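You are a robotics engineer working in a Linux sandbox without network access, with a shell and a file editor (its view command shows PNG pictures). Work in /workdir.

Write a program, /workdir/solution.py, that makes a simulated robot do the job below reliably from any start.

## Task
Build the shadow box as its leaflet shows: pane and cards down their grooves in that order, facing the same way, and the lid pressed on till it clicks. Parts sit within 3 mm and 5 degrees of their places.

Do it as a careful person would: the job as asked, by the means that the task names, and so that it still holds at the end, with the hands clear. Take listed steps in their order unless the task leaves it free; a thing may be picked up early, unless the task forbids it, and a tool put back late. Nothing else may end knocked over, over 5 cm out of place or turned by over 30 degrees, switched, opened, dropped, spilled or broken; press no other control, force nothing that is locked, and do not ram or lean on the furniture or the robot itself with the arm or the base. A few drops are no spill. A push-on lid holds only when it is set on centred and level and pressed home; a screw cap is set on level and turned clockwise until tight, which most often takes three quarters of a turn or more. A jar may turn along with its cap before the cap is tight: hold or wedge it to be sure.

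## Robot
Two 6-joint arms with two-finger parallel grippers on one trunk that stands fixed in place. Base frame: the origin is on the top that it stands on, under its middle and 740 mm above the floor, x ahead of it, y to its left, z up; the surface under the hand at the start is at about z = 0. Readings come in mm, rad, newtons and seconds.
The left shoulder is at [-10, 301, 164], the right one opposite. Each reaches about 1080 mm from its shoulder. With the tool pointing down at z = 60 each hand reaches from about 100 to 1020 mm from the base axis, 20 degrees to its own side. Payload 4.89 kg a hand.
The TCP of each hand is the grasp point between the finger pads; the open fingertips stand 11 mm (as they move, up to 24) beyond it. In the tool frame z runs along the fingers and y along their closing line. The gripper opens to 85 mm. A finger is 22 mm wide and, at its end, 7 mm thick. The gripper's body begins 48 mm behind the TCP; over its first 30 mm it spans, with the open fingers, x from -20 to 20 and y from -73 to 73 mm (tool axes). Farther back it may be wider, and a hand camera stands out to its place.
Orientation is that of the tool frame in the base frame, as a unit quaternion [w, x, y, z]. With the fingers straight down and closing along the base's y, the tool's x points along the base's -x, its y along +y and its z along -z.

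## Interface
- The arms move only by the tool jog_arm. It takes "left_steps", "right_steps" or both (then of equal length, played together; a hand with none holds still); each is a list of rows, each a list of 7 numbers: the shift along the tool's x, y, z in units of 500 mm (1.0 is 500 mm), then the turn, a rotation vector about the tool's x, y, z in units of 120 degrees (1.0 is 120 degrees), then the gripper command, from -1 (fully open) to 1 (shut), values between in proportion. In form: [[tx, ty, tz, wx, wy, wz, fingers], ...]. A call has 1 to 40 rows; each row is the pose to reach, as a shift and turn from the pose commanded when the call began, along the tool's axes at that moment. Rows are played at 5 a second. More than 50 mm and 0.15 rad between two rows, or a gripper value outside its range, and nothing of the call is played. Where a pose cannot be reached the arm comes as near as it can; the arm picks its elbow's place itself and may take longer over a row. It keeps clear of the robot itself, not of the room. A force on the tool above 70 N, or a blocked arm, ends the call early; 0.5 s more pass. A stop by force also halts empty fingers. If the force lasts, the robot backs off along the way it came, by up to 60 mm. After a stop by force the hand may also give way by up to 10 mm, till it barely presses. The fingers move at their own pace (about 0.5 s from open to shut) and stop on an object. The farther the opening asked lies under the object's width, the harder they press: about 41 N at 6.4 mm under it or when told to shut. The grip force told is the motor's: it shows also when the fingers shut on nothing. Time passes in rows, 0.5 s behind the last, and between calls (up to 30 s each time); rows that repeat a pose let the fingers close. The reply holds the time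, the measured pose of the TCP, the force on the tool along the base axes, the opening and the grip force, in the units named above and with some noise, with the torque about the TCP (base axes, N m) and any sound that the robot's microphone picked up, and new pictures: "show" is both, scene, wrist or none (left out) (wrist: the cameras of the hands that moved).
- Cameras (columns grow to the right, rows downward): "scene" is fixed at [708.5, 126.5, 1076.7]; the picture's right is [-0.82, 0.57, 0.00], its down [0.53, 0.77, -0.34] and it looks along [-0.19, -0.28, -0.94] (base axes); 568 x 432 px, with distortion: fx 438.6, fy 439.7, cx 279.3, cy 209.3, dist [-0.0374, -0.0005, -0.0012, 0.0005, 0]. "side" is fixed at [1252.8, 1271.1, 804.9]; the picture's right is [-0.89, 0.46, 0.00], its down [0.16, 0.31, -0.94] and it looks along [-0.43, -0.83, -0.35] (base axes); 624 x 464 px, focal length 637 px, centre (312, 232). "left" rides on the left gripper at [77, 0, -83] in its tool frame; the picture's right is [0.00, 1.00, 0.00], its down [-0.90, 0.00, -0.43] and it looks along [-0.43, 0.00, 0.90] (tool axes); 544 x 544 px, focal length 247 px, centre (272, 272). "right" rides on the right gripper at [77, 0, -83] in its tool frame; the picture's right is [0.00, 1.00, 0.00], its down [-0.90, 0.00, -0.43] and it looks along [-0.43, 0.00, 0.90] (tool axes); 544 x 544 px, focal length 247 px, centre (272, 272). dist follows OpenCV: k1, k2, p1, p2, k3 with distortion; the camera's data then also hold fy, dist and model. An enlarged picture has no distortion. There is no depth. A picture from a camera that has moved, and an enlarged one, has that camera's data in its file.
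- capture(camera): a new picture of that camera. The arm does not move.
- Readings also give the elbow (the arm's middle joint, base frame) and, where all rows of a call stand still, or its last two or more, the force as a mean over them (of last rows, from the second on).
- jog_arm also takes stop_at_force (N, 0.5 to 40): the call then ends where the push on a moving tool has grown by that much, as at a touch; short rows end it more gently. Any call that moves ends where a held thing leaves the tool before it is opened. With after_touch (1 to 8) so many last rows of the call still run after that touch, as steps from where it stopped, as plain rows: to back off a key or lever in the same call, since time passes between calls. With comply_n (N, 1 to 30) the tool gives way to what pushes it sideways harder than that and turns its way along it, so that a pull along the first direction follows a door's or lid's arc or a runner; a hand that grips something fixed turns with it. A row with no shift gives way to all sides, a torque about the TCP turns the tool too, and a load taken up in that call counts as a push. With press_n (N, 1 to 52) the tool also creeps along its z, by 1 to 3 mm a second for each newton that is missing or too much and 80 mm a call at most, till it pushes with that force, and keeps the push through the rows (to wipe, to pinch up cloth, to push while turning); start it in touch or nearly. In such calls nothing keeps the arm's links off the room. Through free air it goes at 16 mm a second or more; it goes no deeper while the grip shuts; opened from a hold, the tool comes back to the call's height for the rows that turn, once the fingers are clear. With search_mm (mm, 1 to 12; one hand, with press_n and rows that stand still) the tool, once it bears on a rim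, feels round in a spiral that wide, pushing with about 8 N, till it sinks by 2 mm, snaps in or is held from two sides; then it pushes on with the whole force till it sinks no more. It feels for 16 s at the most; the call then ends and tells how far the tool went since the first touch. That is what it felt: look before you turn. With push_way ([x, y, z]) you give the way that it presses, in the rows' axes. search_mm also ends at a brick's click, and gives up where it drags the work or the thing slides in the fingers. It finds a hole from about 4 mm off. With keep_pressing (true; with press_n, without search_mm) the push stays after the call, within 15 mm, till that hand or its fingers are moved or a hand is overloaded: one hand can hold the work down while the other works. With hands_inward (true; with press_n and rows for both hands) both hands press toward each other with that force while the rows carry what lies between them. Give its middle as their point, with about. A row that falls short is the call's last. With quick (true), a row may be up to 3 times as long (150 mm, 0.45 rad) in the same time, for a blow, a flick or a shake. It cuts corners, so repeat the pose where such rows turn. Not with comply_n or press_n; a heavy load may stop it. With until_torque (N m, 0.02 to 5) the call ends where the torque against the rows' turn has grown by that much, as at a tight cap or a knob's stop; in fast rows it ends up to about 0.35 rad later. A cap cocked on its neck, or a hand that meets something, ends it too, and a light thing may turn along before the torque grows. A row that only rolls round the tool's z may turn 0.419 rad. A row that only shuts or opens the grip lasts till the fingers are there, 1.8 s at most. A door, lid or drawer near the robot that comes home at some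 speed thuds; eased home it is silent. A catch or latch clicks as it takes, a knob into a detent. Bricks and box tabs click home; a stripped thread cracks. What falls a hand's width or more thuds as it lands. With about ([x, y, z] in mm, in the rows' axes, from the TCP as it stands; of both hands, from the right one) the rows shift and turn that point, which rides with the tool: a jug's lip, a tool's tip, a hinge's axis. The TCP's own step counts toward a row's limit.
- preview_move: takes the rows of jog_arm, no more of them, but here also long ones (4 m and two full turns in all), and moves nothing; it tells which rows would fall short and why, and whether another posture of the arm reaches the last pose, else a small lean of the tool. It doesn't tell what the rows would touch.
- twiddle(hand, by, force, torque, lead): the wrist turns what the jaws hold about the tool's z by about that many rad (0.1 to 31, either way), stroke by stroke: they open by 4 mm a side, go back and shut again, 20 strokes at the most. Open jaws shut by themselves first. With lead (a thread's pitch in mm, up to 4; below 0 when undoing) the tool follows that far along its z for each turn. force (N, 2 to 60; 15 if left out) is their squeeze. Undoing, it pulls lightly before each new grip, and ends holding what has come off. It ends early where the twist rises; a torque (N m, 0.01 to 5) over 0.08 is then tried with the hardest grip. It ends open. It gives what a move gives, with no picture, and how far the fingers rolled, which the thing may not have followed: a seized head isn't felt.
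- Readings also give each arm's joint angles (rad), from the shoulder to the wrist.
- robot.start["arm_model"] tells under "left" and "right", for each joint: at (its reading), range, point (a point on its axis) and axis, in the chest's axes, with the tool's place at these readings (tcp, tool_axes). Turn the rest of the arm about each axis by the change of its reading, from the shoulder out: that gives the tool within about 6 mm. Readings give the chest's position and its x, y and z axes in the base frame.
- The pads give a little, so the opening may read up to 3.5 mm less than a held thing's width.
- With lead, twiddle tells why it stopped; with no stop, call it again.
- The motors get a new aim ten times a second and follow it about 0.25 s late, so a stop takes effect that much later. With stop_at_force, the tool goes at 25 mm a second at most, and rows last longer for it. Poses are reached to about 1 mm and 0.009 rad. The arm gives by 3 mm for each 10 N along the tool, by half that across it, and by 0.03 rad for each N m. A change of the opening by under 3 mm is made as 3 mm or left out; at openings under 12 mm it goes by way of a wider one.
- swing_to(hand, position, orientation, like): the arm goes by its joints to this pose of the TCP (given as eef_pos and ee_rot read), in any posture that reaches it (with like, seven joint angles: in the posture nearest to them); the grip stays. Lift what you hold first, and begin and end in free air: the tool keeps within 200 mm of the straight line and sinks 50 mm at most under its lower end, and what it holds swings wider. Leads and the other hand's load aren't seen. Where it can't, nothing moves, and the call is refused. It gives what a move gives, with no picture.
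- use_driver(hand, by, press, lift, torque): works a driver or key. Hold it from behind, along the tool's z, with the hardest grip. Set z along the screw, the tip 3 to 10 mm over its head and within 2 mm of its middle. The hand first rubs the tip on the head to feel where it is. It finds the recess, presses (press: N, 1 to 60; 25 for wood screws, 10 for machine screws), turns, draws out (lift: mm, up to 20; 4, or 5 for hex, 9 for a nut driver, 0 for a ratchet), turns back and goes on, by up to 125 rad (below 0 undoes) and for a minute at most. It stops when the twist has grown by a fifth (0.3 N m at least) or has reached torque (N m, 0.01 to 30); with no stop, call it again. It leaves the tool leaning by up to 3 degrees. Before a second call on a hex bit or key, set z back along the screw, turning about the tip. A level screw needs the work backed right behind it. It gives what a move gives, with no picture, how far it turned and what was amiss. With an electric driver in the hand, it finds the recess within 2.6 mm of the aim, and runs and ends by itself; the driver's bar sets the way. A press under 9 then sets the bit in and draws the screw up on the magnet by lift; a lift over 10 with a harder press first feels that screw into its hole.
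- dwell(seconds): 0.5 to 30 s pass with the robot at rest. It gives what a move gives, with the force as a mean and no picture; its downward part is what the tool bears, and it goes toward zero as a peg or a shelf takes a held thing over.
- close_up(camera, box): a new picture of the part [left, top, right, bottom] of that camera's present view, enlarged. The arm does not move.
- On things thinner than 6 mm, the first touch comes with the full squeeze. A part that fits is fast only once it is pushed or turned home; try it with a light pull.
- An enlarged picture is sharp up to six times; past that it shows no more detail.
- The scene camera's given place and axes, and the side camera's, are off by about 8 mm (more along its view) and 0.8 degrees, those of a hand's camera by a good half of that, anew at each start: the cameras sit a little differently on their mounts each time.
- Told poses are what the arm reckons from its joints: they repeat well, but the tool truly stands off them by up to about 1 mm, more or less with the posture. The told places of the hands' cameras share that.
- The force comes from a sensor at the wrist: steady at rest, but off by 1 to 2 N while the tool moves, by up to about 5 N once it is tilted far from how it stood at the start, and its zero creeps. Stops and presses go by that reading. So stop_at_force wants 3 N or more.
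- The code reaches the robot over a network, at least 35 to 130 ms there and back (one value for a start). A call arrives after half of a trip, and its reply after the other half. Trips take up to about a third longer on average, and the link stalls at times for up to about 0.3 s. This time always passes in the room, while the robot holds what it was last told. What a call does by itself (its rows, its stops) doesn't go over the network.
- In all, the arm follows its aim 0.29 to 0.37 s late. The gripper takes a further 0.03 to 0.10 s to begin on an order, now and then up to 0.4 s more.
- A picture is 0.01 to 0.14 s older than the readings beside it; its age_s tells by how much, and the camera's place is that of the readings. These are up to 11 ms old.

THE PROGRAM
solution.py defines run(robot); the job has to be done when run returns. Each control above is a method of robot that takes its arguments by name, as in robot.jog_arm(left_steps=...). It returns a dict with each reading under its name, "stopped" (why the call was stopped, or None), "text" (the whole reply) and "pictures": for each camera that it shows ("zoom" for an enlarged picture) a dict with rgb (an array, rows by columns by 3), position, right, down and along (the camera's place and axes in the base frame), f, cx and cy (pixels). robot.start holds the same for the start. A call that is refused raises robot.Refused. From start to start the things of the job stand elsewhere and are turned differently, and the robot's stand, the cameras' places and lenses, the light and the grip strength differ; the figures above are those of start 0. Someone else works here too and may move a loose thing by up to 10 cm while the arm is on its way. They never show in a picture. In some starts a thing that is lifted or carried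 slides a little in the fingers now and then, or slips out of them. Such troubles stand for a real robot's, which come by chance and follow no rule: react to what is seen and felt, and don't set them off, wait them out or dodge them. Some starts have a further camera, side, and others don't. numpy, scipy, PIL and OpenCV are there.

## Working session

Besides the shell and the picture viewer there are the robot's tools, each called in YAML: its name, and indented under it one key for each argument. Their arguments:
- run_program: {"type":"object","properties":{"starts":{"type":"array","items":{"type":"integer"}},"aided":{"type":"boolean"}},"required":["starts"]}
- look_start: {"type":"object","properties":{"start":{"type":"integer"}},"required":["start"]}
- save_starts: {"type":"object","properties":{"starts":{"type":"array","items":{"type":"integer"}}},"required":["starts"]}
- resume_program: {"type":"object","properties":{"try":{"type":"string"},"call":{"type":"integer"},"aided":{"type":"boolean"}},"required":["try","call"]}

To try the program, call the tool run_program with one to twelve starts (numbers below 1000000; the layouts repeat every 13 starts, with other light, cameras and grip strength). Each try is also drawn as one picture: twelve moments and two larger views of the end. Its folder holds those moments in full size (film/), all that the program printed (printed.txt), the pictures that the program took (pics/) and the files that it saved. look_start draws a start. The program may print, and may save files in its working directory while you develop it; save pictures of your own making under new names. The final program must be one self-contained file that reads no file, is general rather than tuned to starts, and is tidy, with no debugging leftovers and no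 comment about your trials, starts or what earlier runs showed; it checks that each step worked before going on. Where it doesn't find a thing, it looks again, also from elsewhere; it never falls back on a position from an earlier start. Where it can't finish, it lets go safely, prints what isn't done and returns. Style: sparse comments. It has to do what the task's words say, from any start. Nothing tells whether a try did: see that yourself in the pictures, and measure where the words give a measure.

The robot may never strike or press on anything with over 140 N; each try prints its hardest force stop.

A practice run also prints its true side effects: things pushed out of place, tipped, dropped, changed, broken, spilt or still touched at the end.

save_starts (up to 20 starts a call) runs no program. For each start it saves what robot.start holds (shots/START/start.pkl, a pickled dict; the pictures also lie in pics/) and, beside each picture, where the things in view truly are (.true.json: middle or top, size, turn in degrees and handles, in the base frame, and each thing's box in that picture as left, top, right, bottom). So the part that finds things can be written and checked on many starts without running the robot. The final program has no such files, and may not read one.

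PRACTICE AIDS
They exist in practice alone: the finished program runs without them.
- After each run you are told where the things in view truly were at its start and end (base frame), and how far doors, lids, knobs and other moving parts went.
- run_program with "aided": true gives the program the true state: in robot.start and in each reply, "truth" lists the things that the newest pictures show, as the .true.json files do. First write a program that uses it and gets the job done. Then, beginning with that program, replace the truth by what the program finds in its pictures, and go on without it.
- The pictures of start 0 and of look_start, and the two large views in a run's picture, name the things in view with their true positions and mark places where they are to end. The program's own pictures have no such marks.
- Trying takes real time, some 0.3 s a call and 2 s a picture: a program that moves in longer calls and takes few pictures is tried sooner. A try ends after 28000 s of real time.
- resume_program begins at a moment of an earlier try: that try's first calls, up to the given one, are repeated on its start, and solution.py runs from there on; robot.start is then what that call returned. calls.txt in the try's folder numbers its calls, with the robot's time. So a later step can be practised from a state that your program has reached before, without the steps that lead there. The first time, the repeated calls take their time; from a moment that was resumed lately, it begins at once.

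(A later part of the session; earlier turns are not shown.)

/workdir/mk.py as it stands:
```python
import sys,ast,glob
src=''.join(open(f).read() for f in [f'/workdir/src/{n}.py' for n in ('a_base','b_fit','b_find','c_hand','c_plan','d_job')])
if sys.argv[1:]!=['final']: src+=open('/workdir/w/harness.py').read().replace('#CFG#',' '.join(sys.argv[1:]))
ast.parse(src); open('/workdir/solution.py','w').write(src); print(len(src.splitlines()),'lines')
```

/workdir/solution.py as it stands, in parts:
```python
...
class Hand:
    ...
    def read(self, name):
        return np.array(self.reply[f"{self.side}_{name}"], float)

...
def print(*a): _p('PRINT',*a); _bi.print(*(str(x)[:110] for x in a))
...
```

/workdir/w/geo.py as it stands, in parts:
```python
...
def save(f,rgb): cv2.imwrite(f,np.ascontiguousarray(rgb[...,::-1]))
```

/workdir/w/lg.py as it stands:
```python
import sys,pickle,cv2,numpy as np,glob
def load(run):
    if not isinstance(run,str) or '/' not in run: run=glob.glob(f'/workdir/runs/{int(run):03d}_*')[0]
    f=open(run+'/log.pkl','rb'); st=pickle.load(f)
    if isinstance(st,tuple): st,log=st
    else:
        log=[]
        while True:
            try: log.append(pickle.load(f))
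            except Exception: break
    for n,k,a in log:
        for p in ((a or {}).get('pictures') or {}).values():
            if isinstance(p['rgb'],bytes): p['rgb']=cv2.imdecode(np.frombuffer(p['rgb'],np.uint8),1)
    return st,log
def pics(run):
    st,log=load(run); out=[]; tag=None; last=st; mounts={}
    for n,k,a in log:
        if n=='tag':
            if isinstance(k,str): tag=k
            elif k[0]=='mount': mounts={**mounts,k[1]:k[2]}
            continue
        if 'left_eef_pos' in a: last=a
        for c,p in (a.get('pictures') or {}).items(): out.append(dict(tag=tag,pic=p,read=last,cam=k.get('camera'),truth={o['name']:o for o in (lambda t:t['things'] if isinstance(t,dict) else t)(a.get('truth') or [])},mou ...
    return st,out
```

```bash
cd /workdir && python3 mk.py final; for r in 210 211 214 219; do sed -n '/^==/,$p' runs/032_start$r/log.txt | grep 'offset\|remeasured\|hunt\|shut\|moved\|PRINT' | cut -c1-120 | head -14; echo; done
```

```text
1386 lines
  offset (0, 0, 0, np.int64(-4))
  69 hunt pink [488.5 119.6 332.8] 0.2 sure 0.82 err [-0.5  1.3 -0.7] 0.2 tilt 32
  77 hunt pink [488.9 142.7 336.8] -179.8 sure 0.80 err [ 0.1  1.6 -0.6] 0.2 tilt 55
  shut 81 right [489.2  59.  362.4] [-0.0, 0.7, -0.71] F [0.2 1.3 0. ] open 2.0
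  89 hunt pink [489.6 139.9 338.9] -179.9 sure 0.82 err [-0.3 -0.1  0.3] -0.9 tilt 55
  shut 92 left [489.3 134.7 340.6] [0.0, -0.71, -0.71] F [0.3 0.9 2.7] open 1.7
  95 remeasured left off [ 0.5  0.1 -0.3] tilt 55 tip [ -0.    0.3 -26.9] tool z [0.0, -0.71, -0.71] grip 25.2 1.7
  offset (0, 0, 0, np.int64(-4))
  172 hunt purple [489.7 120.8 336.1] 0.3 sure 0.77 err [-0.3  1.  -0.2] 0.3 tilt 33
  180 hunt purple [489.1 141.6 338.5] -179.9 sure 0.76 err [ 0.   0.7 -0.3] 0.1 tilt 55
  shut 183 right [489.2  57.8 363.4] [0.0, 0.71, -0.71] F [ 0.1  0.6 -0.1] open 2.0
  191 hunt purple [490.1 140.7 339. ] 179.7 sure 0.83 err [-0.  -0.1 -0.9] -0.3 tilt 55
  shut 194 left [490.1 135.6 340.4] [-0.0, -0.71, -0.71] F [0.  0.3 2.1] open 1.7
  197 remeasured left off [ 0.1  0.1 -0.1] tilt 55 tip [  0.  -0. -27.] tool z [-0.0, -0.71, -0.71] grip 25.2 1.7

  offset (0, 0, 0, np.int64(-4))
  44 hunt yellow [480.1  25.8 285.5] -0.3 sure 0.73 err [-0.2  0.  -0.9] -0.3 tilt 53
  50 hunt yellow [479.9  40.2 299.3] 0.2 sure 0.77 err [ 0.1  0.3 -0.4] 0.2 tilt 55
  shut 58 right [479.9 -43.7 324.4] [-0.0, 0.7, -0.71] F [-1.9  1.2  0.5] open 2.0
  66 hunt yellow [480.5  40.4 298.3] 0.0 sure 0.81 err [ 0.5 -0.6 -0.4] 0.0 tilt 55
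  shut 69 left [480.6  35.1 299. ] [0.0, -0.71, -0.71] F [-0.1 -0.9 -0.3] open 2.0
  72 remeasured left off [0.3 0.6 0.4] tilt 55 tip [  0.    0.6 -27.6] tool z [0.0, -0.71, -0.71] grip 23.5 2.0
  offset (0, 0, 0, np.int64(4))
  119 hunt teal [480.3  17.4 292.1] 179.8 sure 0.72 err [ 0.3  0.5 -0.1] -0.2 tilt 32
  126 hunt teal [478.7  41.9 298. ] 0.0 sure 0.72 err [-0.2  0.9 -0.5] 0.0 tilt 55
  shut 129 right [478.6 -41.8 323.8] [0.0, 0.71, -0.71] F [-1.1  0.2 -0.3] open 2.0
  137 hunt teal [480.5  39.1 297.1] -0.2 sure 0.81 err [ 0.5 -1.  -1.4] 0.8 tilt 55
  shut 146 left [480.2  34.4 298.5] [0.0, -0.71, -0.7] F [ 2.3 -0.5 -0.3] open 1.6
  149 remeasured left off [-0.3  1.   1.4] tilt 55 tip [ -0.    0.3 -26.7] tool z [0.0, -0.71, -0.7] grip 23.1 1.6

  offset (0, 0, 0, np.int64(-4))
  45 hunt yellow [480.  -18.6 293.4] 180.0 sure 0.84 err [-0.  -0.5 -1.7] -0.0 tilt 33
  51 hunt yellow [480.3 -28.1 311.1] -180.0 sure 0.82 err [ 0.4 -0.5 -0.9] 0.0 tilt 35
  shut 59 left [480.   54.6 312.7] [0.0, -0.71, -0.71] F [-0.9  0.1  1.3] open 1.9
  67 hunt yellow [480.  -27.9 311.9] 179.9 sure 0.81 err [ 0.2 -0.3 -0.2] -0.1 tilt 35
  shut 70 right [480.  -29.4 306.9] [0.0, 0.7, -0.71] F [-2.3 -0.8  1. ] open 1.9
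  73 remeasured right off [-0.2  0.3  0.2] tilt 35 tip [  0.   -0.1 -26.9] tool z [0.0, 0.7, -0.71] grip 18.9 1.9
  offset (0, 0, 0, np.int64(-4))
  118 hunt teal [480.2 -17.2 292.1] 179.9 sure 0.80 err [ 0.2 -0.2 -0.9] -0.1 tilt 33
  124 hunt teal [480.4 -28.9 310.4] 179.9 sure 0.83 err [ 0.5 -0.1 -1.5] -0.1 tilt 35
  shut 127 left [480.7  53.8 312.7] [0.0, -0.7, -0.71] F [-1.7  1.   1.1] open 1.9
  135 hunt teal [480.7 -28.4 311.8] 179.8 sure 0.78 err [ 0.8 -0.1 -0.4] -0.2 tilt 35
  shut 138 right [480.9 -30.  306.8] [0.0, 0.7, -0.71] F [-1.8 -0.4 -0.2] open 1.6
  141 remeasured right off [0.1 0.1 0.4] tilt 35 tip [ -0.   -0.1 -26.8] tool z [0.0, 0.7, -0.71] grip 19.3 1.6

  offset (0, 0, 0, np.int64(-4))
  44 hunt yellow [489.6 117.6 332. ] 0.2 sure 0.84 err [-0.1 -0.6 -0.9] 0.2 tilt 33
  51 hunt yellow [490.  141.8 338.4] 179.9 sure 0.86 err [-0.1 -0.1 -0.3] -0.1 tilt 55
  shut 54 right [490.3  57.9 363.3] [0.0, 0.71, -0.71] F [ 1.9  0.2 -0.6] open 2.0
  62 hunt yellow [478.9  43.4 294.7] -179.7 sure 0.81 err [ 0.1 -0.  -0.1] 0.3 tilt 60
  shut 66 left [478.8  35.3 299.2] [-0.0, -0.65, -0.76] F [-1.8 -2.3  2.5] open 2.0
  69 remeasured left off [0.3 0.  0.1] tilt 60 tip [  0.   -0.3 -27.4] tool z [-0.0, -0.65, -0.76] grip 25.7 2.0
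  offset (0, 0, 0, np.int64(4))
  155 hunt purple [489.3 124.5 324. ] -179.9 sure 0.73 err [-0.5 -0.3 -0.2] 0.1 tilt 53
  161 hunt purple [489.9 140.7 339.7] -179.9 sure 0.85 err [-0.1 -0.1 -0.1] 0.1 tilt 55
  shut 170 right [490.8  57.4 364.2] [-0.0, 0.71, -0.71] F [ 1.7 -0.3  0. ] open 2.0
  178 hunt purple [480.1  43.1 295.2] 179.8 sure 0.82 err [-0.1 -0.3  0.4] -0.2 tilt 60
  shut 181 left [480.   35.5 300.1] [-0.0, -0.65, -0.76] F [-1.2 -1.6  2.4] open 1.5
  184 remeasured left off [ 0.1  0.3 -0.4] tilt 60 tip [  0.   -0.1 -26.7] tool z [-0.0, -0.65, -0.76] grip 25.6 1.5
```

```bash
cd /workdir && cp -r src src_v10 && python3 mk.py final && awk 'length>120' solution.py; cp solution.py w/final_c.py; grep -c harness solution.py
```

```text
1386 lines
0
```

run_program:
  starts: [233,234,235,236,237,238]

```text
start 233: the program ran to its end; ended at 638 s after 250 calls; force stops 0; side effects: none; picture: runs/033_start233/film.png
truly, at the start (base frame, mm): shadow box frame middle [445.0, -100.0, 70.0], turned 90.0 degrees; white rimmed pane middle [582.0, 130.0, 59.0], turned 89.0 degrees; black scenery card middle [506.0, -309.0, 59.0], turned 89.0 degrees; purple scenery card middle [483.0, 132.0, 59.0], turned 89.0 degrees; blue scenery card middle [585.0, -310.0, 59.0], turned 89.0 degrees; teal scenery card middle [425.0, -307.0, 59.0], turned 89.0 degrees; pink scenery card middle [381.0, 133.0, 59.0], turned 89.0 degrees; yellow scenery card middle [346.0, -306.0, 59.0], turned 89.0 degrees; shadow box lid middle [614.0, -38.0, 26.0], turned 88.0 degrees
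truly, at the end (base frame, mm): shadow box frame middle [445.0, -100.0, 70.0], turned 90.0 degrees; white rimmed pane middle [472.0, -101.0, 73.0], turned 90.0 degrees; black scenery card middle [463.0, -101.0, 73.0], turned 90.0 degrees; purple scenery card middle [454.0, -99.0, 73.0], turned 90.0 degrees; blue scenery card middle [445.0, -100.0, 73.0], turned 90.0 degrees; teal scenery card middle [436.0, -100.0, 73.0], turned 90.0 degrees; pink scenery card middle [427.0, -100.0, 73.0], turned 90.0 degrees; yellow scenery card middle [418.0, -100.0, 73.0], turned 90.0 degrees; shadow box lid middle [445.0, -100.0, 141.0], turned 90.0 degrees
pink: the left arm did not get through: stopped in row 9 (left hand): the held thing left the tool; the commanded pose is now the measured one

start 234: the program ran to its end; ended at 513 s after 226 calls; force stops 0; side effects: none; picture: runs/033_start234/film.png
truly, at the start (base frame, mm): shadow box frame middle [445.0, -50.0, 70.0], turned 90.0 degrees; white rimmed pane middle [576.0, 167.0, 59.0], turned 91.0 degrees; black scenery card middle [511.0, -274.0, 59.0], turned 91.0 degrees; purple scenery card middle [477.0, 166.0, 59.0], turned 91.0 degrees; blue scenery card middle [590.0, -273.0, 59.0], turned 91.0 degrees; teal scenery card middle [430.0, -275.0, 59.0], turned 91.0 degrees; pink scenery card middle [375.0, 165.0, 59.0], turned 91.0 degrees; yellow scenery card middle [351.0, -275.0, 59.0], turned 91.0 degrees; shadow box lid middle [598.0, -94.0, 26.0], turned -58.0 degrees
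truly, at the end (base frame, mm): shadow box frame middle [446.0, -50.0, 70.0], turned 90.0 degrees; white rimmed pane middle [473.0, -51.0, 73.0], turned 90.0 degrees; black scenery card middle [465.0, -49.0, 73.0], turned 90.0 degrees; purple scenery card middle [456.0, -50.0, 73.0], turned 90.0 degrees; blue scenery card middle [446.0, -49.0, 73.0], turned 90.0 degrees; teal scenery card middle [438.0, -51.0, 73.0], turned 90.0 degrees; pink scenery card middle [428.0, -52.0, 73.0], turned 90.0 degrees; yellow scenery card middle [419.0, -51.0, 73.0], turned 90.0 degrees; shadow box lid middle [446.0, -50.0, 141.0], turned -90.0 degrees
blue: the right arm did not get through: stopped in row 6 (right hand): the held thing left the tool; the commanded pose is now the measured one

start 235: the program ran to its end; ended at 764 s after 332 calls; force stops 0; side effects: none; picture: runs/033_start235/film.png
truly, at the start (base frame, mm): shadow box frame middle [445.0, -50.0, 70.0], turned 90.0 degrees; white rimmed pane middle [571.0, 170.0, 59.0], turned 90.0 degrees; black scenery card middle [501.0, -270.0, 59.0], turned 90.0 degrees; purple scenery card middle [471.0, 170.0, 59.0], turned 90.0 degrees; blue scenery card middle [580.0, -270.0, 59.0], turned 90.0 degrees; teal scenery card middle [420.0, -270.0, 59.0], turned 90.0 degrees; pink scenery card middle [370.0, 170.0, 59.0], turned 90.0 degrees; yellow scenery card middle [341.0, -270.0, 59.0], turned 90.0 degrees; shadow box lid middle [601.0, -54.0, 26.0], turned -76.0 degrees; shadow box leaflet middle [183.0, -120.0, 133.0], turned 89.0 degrees; shadow box board middle [470.0, -50.0, 13.0], turned 90.0 degrees
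truly, at the end (base frame, mm): shadow box frame middle [445.0, -50.0, 70.0], turned 90.0 degrees; white rimmed pane middle [473.0, -49.0, 73.0], turned 90.0 degrees; black scenery card middle [463.0, -50.0, 73.0], turned 90.0 degrees; purple scenery card middle [454.0, -52.0, 73.0], turned 90.0 degrees; blue scenery card middle [446.0, -50.0, 73.0], turned 90.0 degrees; teal scenery card middle [436.0, -51.0, 73.0], turned 90.0 degrees; pink scenery card middle [427.0, -51.0, 73.0], turned 90.0 degrees; yellow scenery card middle [418.0, -51.0, 73.0], turned 90.0 degrees; shadow box lid middle [445.0, -50.0, 141.0], turned -90.0 degrees
pane: the left arm did not get through: stopped in row 8 (left hand): the held thing left the tool; the commanded pose is now the measured one
pane: the fingers shut on nothing
lid: it bears on the rim

start 236: the program ran to its end; ended at 475 s after 217 calls; force stops 0; side effects: none; picture: runs/033_start236/film.png
truly, at the start (base frame, mm): shadow box frame middle [445.0, -100.0, 70.0], turned 90.0 degrees; white rimmed pane middle [574.0, 97.0, 59.0], turned 90.0 degrees; black scenery card middle [502.0, -343.0, 59.0], turned 90.0 degrees; purple scenery card middle [474.0, 98.0, 59.0], turned 90.0 degrees; blue scenery card middle [581.0, -343.0, 59.0], turned 90.0 degrees; teal scenery card middle [421.0, -342.0, 59.0], turned 90.0 degrees; pink scenery card middle [373.0, 98.0, 59.0], turned 90.0 degrees; yellow scenery card middle [342.0, -342.0, 59.0], turned 90.0 degrees; shadow box lid middle [599.0, -148.0, 26.0], turned -60.0 degrees; shadow box leaflet middle [180.0, -116.0, 133.0], turned 88.0 degrees; shadow box board middle [472.0, -122.0, 13.0], turned 90.0 degrees
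truly, at the end (base frame, mm): shadow box frame middle [445.0, -100.0, 70.0], turned 90.0 degrees; white rimmed pane middle [472.0, -99.0, 73.0], turned 91.0 degrees; black scenery card middle [463.0, -101.0, 73.0], turned 90.0 degrees; purple scenery card middle [454.0, -100.0, 73.0], turned 90.0 degrees; blue scenery card middle [445.0, -100.0, 73.0], turned 91.0 degrees; teal scenery card middle [436.0, -101.0, 73.0], turned 90.0 degrees; pink scenery card middle [427.0, -101.0, 73.0], turned 90.0 degrees; yellow scenery card middle [418.0, -101.0, 73.0], turned 90.0 degrees; shadow box lid middle [445.0, -100.0, 141.0], turned -90.0 degrees

start 237: the program ran to its end; ended at 494 s after 217 calls; force stops 0; side effects: none; picture: runs/033_start237/film.png
truly, at the start (base frame, mm): shadow box frame middle [445.0, 100.0, 70.0], turned 90.0 degrees; white rimmed pane middle [572.0, 320.0, 59.0], turned 90.0 degrees; black scenery card middle [501.0, -120.0, 59.0], turned 90.0 degrees; purple scenery card middle [472.0, 320.0, 59.0], turned 90.0 degrees; blue scenery card middle [580.0, -120.0, 59.0], turned 90.0 degrees; teal scenery card middle [420.0, -120.0, 59.0], turned 90.0 degrees; pink scenery card middle [370.0, 320.0, 59.0], turned 90.0 degrees; yellow scenery card middle [341.0, -120.0, 59.0], turned 90.0 degrees; shadow box lid middle [583.0, 122.0, 26.0], turned -97.0 degrees; shadow box board middle [470.0, 100.0, 13.0], turned 90.0 degrees; shadow box leaflet middle [178.0, -7.0, 133.0], turned 93.0 degrees
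truly, at the end (base frame, mm): shadow box frame middle [445.0, 100.0, 70.0], turned 90.0 degrees; white rimmed pane middle [472.0, 101.0, 73.0], turned 90.0 degrees; black scenery card middle [463.0, 101.0, 73.0], turned 90.0 degrees; purple scenery card middle [455.0, 101.0, 73.0], turned 90.0 degrees; blue scenery card middle [445.0, 100.0, 73.0], turned 90.0 degrees; teal scenery card middle [436.0, 100.0, 73.0], turned 90.0 degrees; pink scenery card middle [427.0, 101.0, 73.0], turned 90.0 degrees; yellow scenery card middle [418.0, 101.0, 73.0], turned 90.0 degrees; shadow box lid middle [445.0, 100.0, 141.0], turned -90.0 degrees

start 238: the program ran to its end; ended at 471 s after 216 calls; force stops 0; side effects: none; picture: runs/033_start238/film.png
truly, at the start (base frame, mm): shadow box frame middle [445.0, 50.0, 70.0], turned 90.0 degrees; white rimmed pane middle [579.0, 263.0, 59.0], turned 90.0 degrees; black scenery card middle [507.0, -176.0, 59.0], turned 90.0 degrees; purple scenery card middle [480.0, 264.0, 59.0], turned 90.0 degrees; blue scenery card middle [586.0, -177.0, 59.0], turned 90.0 degrees; teal scenery card middle [426.0, -176.0, 59.0], turned 90.0 degrees; pink scenery card middle [378.0, 264.0, 59.0], turned 90.0 degrees; yellow scenery card middle [347.0, -176.0, 59.0], turned 90.0 degrees; shadow box lid middle [581.0, 54.0, 26.0], turned 72.0 degrees
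truly, at the end (base frame, mm): shadow box frame middle [446.0, 50.0, 70.0], turned 90.0 degrees; white rimmed pane middle [472.0, 50.0, 73.0], turned 90.0 degrees; black scenery card middle [463.0, 51.0, 73.0], turned 90.0 degrees; purple scenery card middle [455.0, 50.0, 73.0], turned 90.0 degrees; blue scenery card middle [446.0, 50.0, 73.0], turned 90.0 degrees; teal scenery card middle [437.0, 50.0, 73.0], turned 90.0 degrees; pink scenery card middle [428.0, 51.0, 73.0], turned 90.0 degrees; yellow scenery card middle [419.0, 51.0, 73.0], turned 90.0 degrees; shadow box lid middle [446.0, 50.0, 141.0], turned 90.0 degrees
```

run_program:
  starts: [239,240,241,242,243,244]

```text
start 239: the program ran to its end; ended at 719 s after 302 calls; force stops 0; side effects: none; picture: runs/034_start239/film.png
truly, at the start (base frame, mm): shadow box frame middle [445.0, 100.0, 70.0], turned 90.0 degrees; white rimmed pane middle [576.0, 304.0, 59.0], turned 91.0 degrees; black scenery card middle [510.0, -137.0, 59.0], turned 91.0 degrees; purple scenery card middle [476.0, 303.0, 59.0], turned 91.0 degrees; blue scenery card middle [589.0, -136.0, 59.0], turned 91.0 degrees; teal scenery card middle [429.0, -137.0, 59.0], turned 91.0 degrees; pink scenery card middle [375.0, 302.0, 59.0], turned 91.0 degrees; yellow scenery card middle [350.0, -138.0, 59.0], turned 91.0 degrees; shadow box lid middle [587.0, 84.0, 26.0], turned 91.0 degrees
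truly, at the end (base frame, mm): shadow box frame middle [445.0, 100.0, 70.0], turned 90.0 degrees; white rimmed pane middle [472.0, 100.0, 73.0], turned 90.0 degrees; black scenery card middle [463.0, 100.0, 73.0], turned 90.0 degrees; purple scenery card middle [453.0, 98.0, 73.0], turned 90.0 degrees; blue scenery card middle [445.0, 100.0, 73.0], turned 90.0 degrees; teal scenery card middle [436.0, 100.0, 73.0], turned 90.0 degrees; pink scenery card middle [427.0, 100.0, 73.0], turned 90.0 degrees; yellow scenery card middle [417.0, 100.0, 73.0], turned 90.0 degrees; shadow box lid middle [445.0, 100.0, 141.0], turned 90.0 degrees
purple: the left arm did not get through: stopped in row 7 (left hand): the held thing left the tool; the commanded pose is now the measured one
pane: the left arm did not get through: stopped in row 6 (left hand): the held thing left the tool; the commanded pose is now the measured one

start 240: the program ran to its end; ended at 479 s after 218 calls; force stops 0; side effects: none; picture: runs/034_start240/film.png
truly, at the start (base frame, mm): shadow box frame middle [445.0, 0.0, 70.0], turned 90.0 degrees; white rimmed pane middle [571.0, 220.0, 59.0], turned 90.0 degrees; black scenery card middle [501.0, -220.0, 59.0], turned 90.0 degrees; purple scenery card middle [472.0, 220.0, 59.0], turned 90.0 degrees; blue scenery card middle [580.0, -220.0, 59.0], turned 90.0 degrees; teal scenery card middle [420.0, -220.0, 59.0], turned 90.0 degrees; pink scenery card middle [370.0, 220.0, 59.0], turned 90.0 degrees; yellow scenery card middle [341.0, -220.0, 59.0], turned 90.0 degrees; shadow box lid middle [580.0, 0.0, 26.0], turned 90.0 degrees
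truly, at the end (base frame, mm): shadow box frame middle [446.0, 0.0, 70.0], turned 90.0 degrees; white rimmed pane middle [473.0, 0.0, 73.0], turned 90.0 degrees; black scenery card middle [463.0, -1.0, 73.0], turned 90.0 degrees; purple scenery card middle [454.0, -1.0, 73.0], turned 90.0 degrees; blue scenery card middle [446.0, 0.0, 73.0], turned 90.0 degrees; teal scenery card middle [436.0, -1.0, 73.0], turned 90.0 degrees; pink scenery card middle [427.0, -1.0, 73.0], turned 90.0 degrees; yellow scenery card middle [419.0, -1.0, 73.0], turned 90.0 degrees; shadow box lid middle [446.0, 0.0, 141.0], turned 90.0 degrees

start 241: the program ran to its end; ended at 486 s after 219 calls; force stops 0; side effects: none; picture: runs/034_start241/film.png
truly, at the start (base frame, mm): shadow box frame middle [445.0, -50.0, 70.0], turned 90.0 degrees; white rimmed pane middle [573.0, 144.0, 59.0], turned 90.0 degrees; black scenery card middle [502.0, -296.0, 59.0], turned 90.0 degrees; purple scenery card middle [473.0, 144.0, 59.0], turned 90.0 degrees; blue scenery card middle [581.0, -296.0, 59.0], turned 90.0 degrees; teal scenery card middle [421.0, -296.0, 59.0], turned 90.0 degrees; pink scenery card middle [372.0, 144.0, 59.0], turned 90.0 degrees; yellow scenery card middle [342.0, -296.0, 59.0], turned 90.0 degrees; shadow box lid middle [590.0, -45.0, 26.0], turned -58.0 degrees
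truly, at the end (base frame, mm): shadow box frame middle [446.0, -50.0, 70.0], turned 90.0 degrees; white rimmed pane middle [473.0, -50.0, 73.0], turned 90.0 degrees; black scenery card middle [464.0, -50.0, 73.0], turned 90.0 degrees; purple scenery card middle [455.0, -50.0, 73.0], turned 90.0 degrees; blue scenery card middle [446.0, -50.0, 73.0], turned 90.0 degrees; teal scenery card middle [437.0, -51.0, 73.0], turned 90.0 degrees; pink scenery card middle [428.0, -52.0, 73.0], turned 90.0 degrees; yellow scenery card middle [419.0, -51.0, 73.0], turned 90.0 degrees; shadow box lid middle [446.0, -50.0, 141.0], turned -90.0 degrees

start 242: the program ran to its end; ended at 470 s after 213 calls; force stops 0; side effects: none; picture: runs/034_start242/film.png
truly, at the start (base frame, mm): shadow box frame middle [445.0, 50.0, 70.0], turned 90.0 degrees; white rimmed pane middle [585.0, 287.0, 59.0], turned 90.0 degrees; black scenery card middle [515.0, -153.0, 59.0], turned 90.0 degrees; purple scenery card middle [485.0, 287.0, 59.0], turned 90.0 degrees; blue scenery card middle [594.0, -153.0, 59.0], turned 90.0 degrees; teal scenery card middle [434.0, -153.0, 59.0], turned 90.0 degrees; pink scenery card middle [384.0, 287.0, 59.0], turned 90.0 degrees; yellow scenery card middle [355.0, -153.0, 59.0], turned 90.0 degrees; shadow box lid middle [591.0, 23.0, 26.0], turned 87.0 degrees
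truly, at the end (base frame, mm): shadow box frame middle [446.0, 50.0, 70.0], turned 90.0 degrees; white rimmed pane middle [473.0, 50.0, 73.0], turned 90.0 degrees; black scenery card middle [464.0, 50.0, 73.0], turned 90.0 degrees; purple scenery card middle [454.0, 50.0, 73.0], turned 90.0 degrees; blue scenery card middle [446.0, 50.0, 73.0], turned 90.0 degrees; teal scenery card middle [436.0, 50.0, 73.0], turned 90.0 degrees; pink scenery card middle [428.0, 48.0, 73.0], turned 90.0 degrees; yellow scenery card middle [419.0, 50.0, 73.0], turned 90.0 degrees; shadow box lid middle [446.0, 50.0, 141.0], turned 90.0 degrees

start 243: the program ran to its end; ended at 437 s after 204 calls; force stops 0; side effects: none; picture: runs/034_start243/film.png
truly, at the start (base frame, mm): shadow box frame middle [445.0, 0.0, 70.0], turned 90.0 degrees; white rimmed pane middle [577.0, 206.0, 59.0], turned 90.0 degrees; black scenery card middle [510.0, -234.0, 59.0], turned 90.0 degrees; purple scenery card middle [477.0, 205.0, 59.0], turned 90.0 degrees; blue scenery card middle [589.0, -234.0, 59.0], turned 90.0 degrees; teal scenery card middle [429.0, -235.0, 59.0], turned 90.0 degrees; pink scenery card middle [376.0, 205.0, 59.0], turned 90.0 degrees; yellow scenery card middle [350.0, -236.0, 59.0], turned 90.0 degrees; shadow box lid middle [587.0, -14.0, 26.0], turned 90.0 degrees
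truly, at the end (base frame, mm): shadow box frame middle [445.0, 0.0, 70.0], turned 90.0 degrees; white rimmed pane middle [472.0, 0.0, 73.0], turned 90.0 degrees; black scenery card middle [463.0, -1.0, 73.0], turned 90.0 degrees; purple scenery card middle [454.0, 0.0, 73.0], turned 90.0 degrees; blue scenery card middle [445.0, -1.0, 73.0], turned 90.0 degrees; teal scenery card middle [436.0, -1.0, 73.0], turned 90.0 degrees; pink scenery card middle [427.0, 0.0, 73.0], turned 90.0 degrees; yellow scenery card middle [419.0, -2.0, 73.0], turned 90.0 degrees; shadow box lid middle [445.0, 0.0, 141.0], turned 90.0 degrees

start 244: the program ran to its end; ended at 569 s after 248 calls; force stops 0; side effects: none; picture: runs/034_start244/film.png
truly, at the start (base frame, mm): shadow box frame middle [445.0, 100.0, 70.0], turned 90.0 degrees; white rimmed pane middle [576.0, 331.0, 59.0], turned 91.0 degrees; black scenery card middle [510.0, -110.0, 59.0], turned 91.0 degrees; purple scenery card middle [476.0, 330.0, 59.0], turned 91.0 degrees; blue scenery card middle [589.0, -109.0, 59.0], turned 91.0 degrees; teal scenery card middle [429.0, -111.0, 59.0], turned 91.0 degrees; pink scenery card middle [374.0, 329.0, 59.0], turned 91.0 degrees; yellow scenery card middle [350.0, -112.0, 59.0], turned 91.0 degrees; shadow box lid middle [587.0, 111.0, 26.0], turned 91.0 degrees
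truly, at the end (base frame, mm): shadow box frame middle [446.0, 100.0, 70.0], turned 90.0 degrees; white rimmed pane middle [473.0, 100.0, 73.0], turned 90.0 degrees; black scenery card middle [464.0, 101.0, 73.0], turned 90.0 degrees; purple scenery card middle [455.0, 100.0, 73.0], turned 90.0 degrees; blue scenery card middle [445.0, 100.0, 73.0], turned 90.0 degrees; teal scenery card middle [437.0, 101.0, 73.0], turned 90.0 degrees; pink scenery card middle [427.0, 100.0, 73.0], turned 90.0 degrees; yellow scenery card middle [419.0, 100.0, 73.0], turned 90.0 degrees; shadow box lid middle [446.0, 100.0, 141.0], turned 90.0 degrees
black: the left arm did not get through: stopped in row 6 (left hand): the held thing left the tool; the commanded pose is now the measured one
```

```bash
cd /workdir && for r in runs/033_start23? runs/034_start2??; do cmp -s solution.py $r/solution.py && echo -n "same " || echo -n "DIFFERS($r) "; done; echo; cmp solution.py w/final_c.py && echo "is final_c"
grep -n 'open(\|pickle\|truth\|harness\|CFG\|imwrite\|sleep' solution.py; grep -n 'print(' solution.py; grep -n '#' solution.py | cut -c1-130
python3 - <<'E'
import ast,re
s=open('solution.py').read(); t=ast.parse(s)
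names=[n.name for n in ast.walk(t) if isinstance(n,(ast.FunctionDef,ast.ClassDef))]
names+=[x.id for n in t.body if isinstance(n,ast.Assign) for g in n.targets for x in ast.walk(g) if isinstance(x,ast.Name)]
names+=[a.asname or a.name for n in t.body if isinstance(n,(ast.Import,ast.ImportFrom)) for a in n.names]
print('unused:',[n for n in names if len(re.findall(r'\b'+n+r'\b',s))<2 and not n.startswith('__')])
E
cat runs/033_start235/printed.txt
```

```text
same same same same same same same same same same same same 
is final_c
1349:                print(f"{ORDER[groove]}: {trouble}")
1363:                print(f"lid: {trouble}")
1382:        print(f"Not done: {', '.join(left)}. Stopped because {trouble}.")
1386:        print(f"The hands could not be parked: {trouble}.")
16:# The leaflet's steps, from the back wall to the window.
18:# Hue, its tolerance and the least saturation.
21:# The outline of each picture on its card: y from the middle, and height over the lower edge.
38:# The leaflet's drawings: left, top, right, bottom and shade.
121:# ---------------------------------------------------------------- pictures
183:            # Overexposed pixels have lost the light's colour cast.
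464:# ---------------------------------------------------------------- finding things
588:# ---------------------------------------------------------------- arms
667:        # The joints come to rest somewhere near their aim, so the readings correct it only in part.
779:# ---------------------------------------------------------------- holds
847:                # A fingertip near a corner has little hold; one over the window may jam across the side bar.
863:# ---------------------------------------------------------------- the job
865:# Camera places: for the whole board x, y to the hand's side, z and lean; round a point x, y, z, yaw and lean.
904:    # ------------------------------------------------------------ looking
985:            # A doubtful fit counts only if a wide search ends in the same place.
1040:    # ------------------------------------------------------------ taking
1240:    # ------------------------------------------------------------ putting
1245:        # Over the frame's middle the card hides neither long wall.
unused: ['run']
pane: the left arm did not get through: stopped in row 8 (left hand): the held thing left the tool; the commanded pose is now the measured one
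pane: the fingers shut on nothing
lid: it bears on the rim
```

```bash
cd /workdir && export PYTHONPATH=$PYTHONPATH:w && python3 - <<'E'
from lg import *
st,log=load('runs/032_start210'); seen=set()
for n,k,a in log:
    if n=='tag': continue
    t=a.get('truth') or []; t=t['things'] if isinstance(t,dict) else t
    for o in t:
        if 'pink' in o['name']: seen.add((round(o['yaw']/10)*10,round(o['tilt']/10)*10))
print('true yaw/tilt of pink while it was turned about:',sorted(seen))
from PIL import Image, ImageDraw
runs=sorted(glob.glob('runs/033_start23?')+glob.glob('runs/034_start2??'))
W=Image.new('RGB',(1600,1200))
for i,r in enumerate(runs):
    im=Image.open(sorted(glob.glob(r+'/pics/*.png'))[-1]).convert('RGB').resize((400,400)); ImageDraw.Draw(im).text((5,5),r[-8:],fill='red'); W.paste(im,(i%4*400,i//4*400))
W.save('w/ends.png')
for s in (233,234,235,239,244):
    r=[x for x in runs if x.endswith(str(s))][0]; print(s,' '.join(f.split('/')[-1][:3] for f in sorted(glob.glob(r+'/pics/*.png'))))
E
```

```text
true yaw/tilt of pink while it was turned about: [(-180, 30), (-90, 60), (90, 0), (90, 30), (180, 10)]
233 000 000 000 000 004 005 006 009 011 015 018 023 025 029 032 035 036 037 042 050 060 066 084 088 091 093 097 099 116 120 129 138 140 145 153 160 167 175 180 187 196 201 208 217 223 229 238 243 252 259 266 268 274 283
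234 000 000 000 000 004 005 006 009 011 015 018 023 025 029 032 035 036 037 040 048 064 070 078 086 093 100 109 115 133 135 138 140 142 145 153 163 170 180 188 195 201 210 215 222 230 236 238 245 257
235 000 000 000 000 004 005 006 009 011 015 018 023 025 029 032 035 036 037 042 056 065 071 084 093 100 107 115 121 134 142 148 161 169 175 181 189 195 218 220 223 225 229 232 234 250 253 256 259 261 264 266 280 288 294 296 308 332 335 337 340 342 344 348 350 360 369
239 000 000 000 000 004 005 006 011 013 017 020 025 027 031 034 037 038 039 042 051 060 066 073 083 089 096 105 112 119 134 141 160 164 166 168 172 174 189 191 202 213 219 231 239 246 262 264 267 269 272 275 277 297 299 307 315 322 324 331 339
244 000 000 000 000 004 005 006 011 013 017 020 025 027 031 034 037 038 039 042 053 066 074 087 095 101 108 116 122 130 143 151 157 167 173 196 199 201 204 207 209 217 225 232 244 252 260 262 271 280
```

View /workdir/w/ends.png

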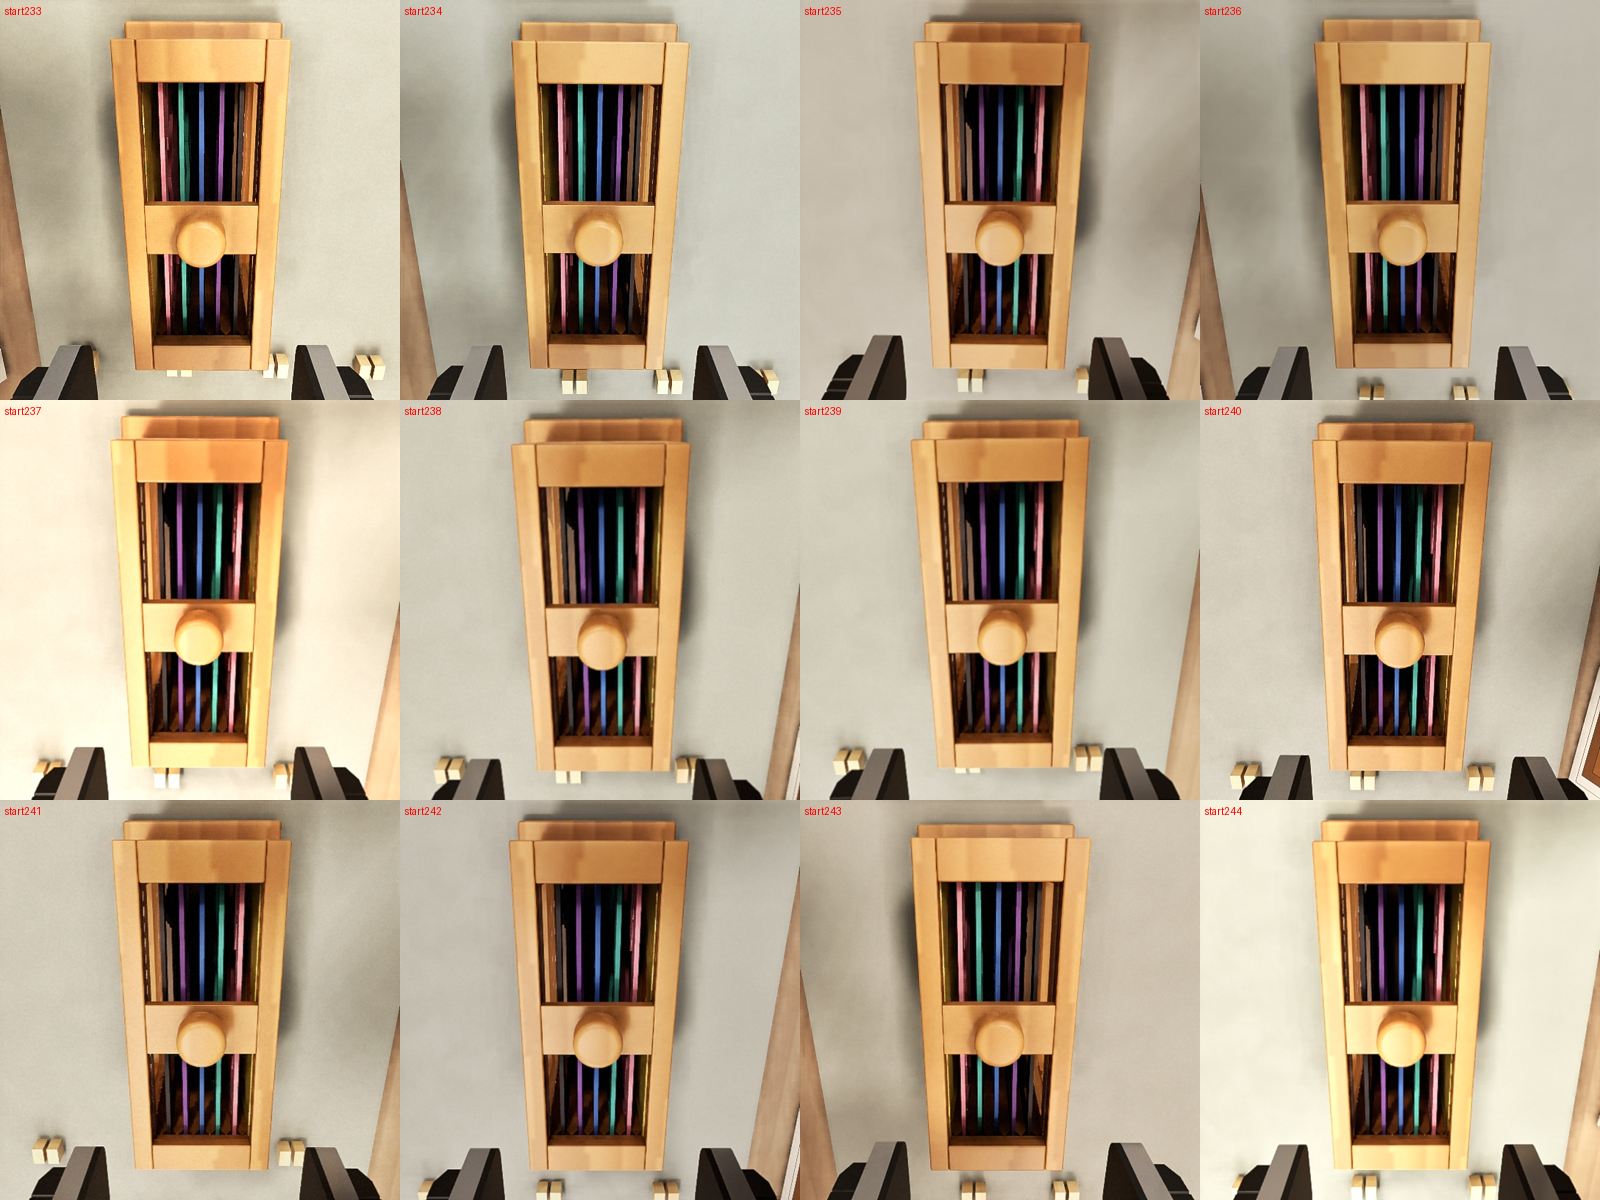

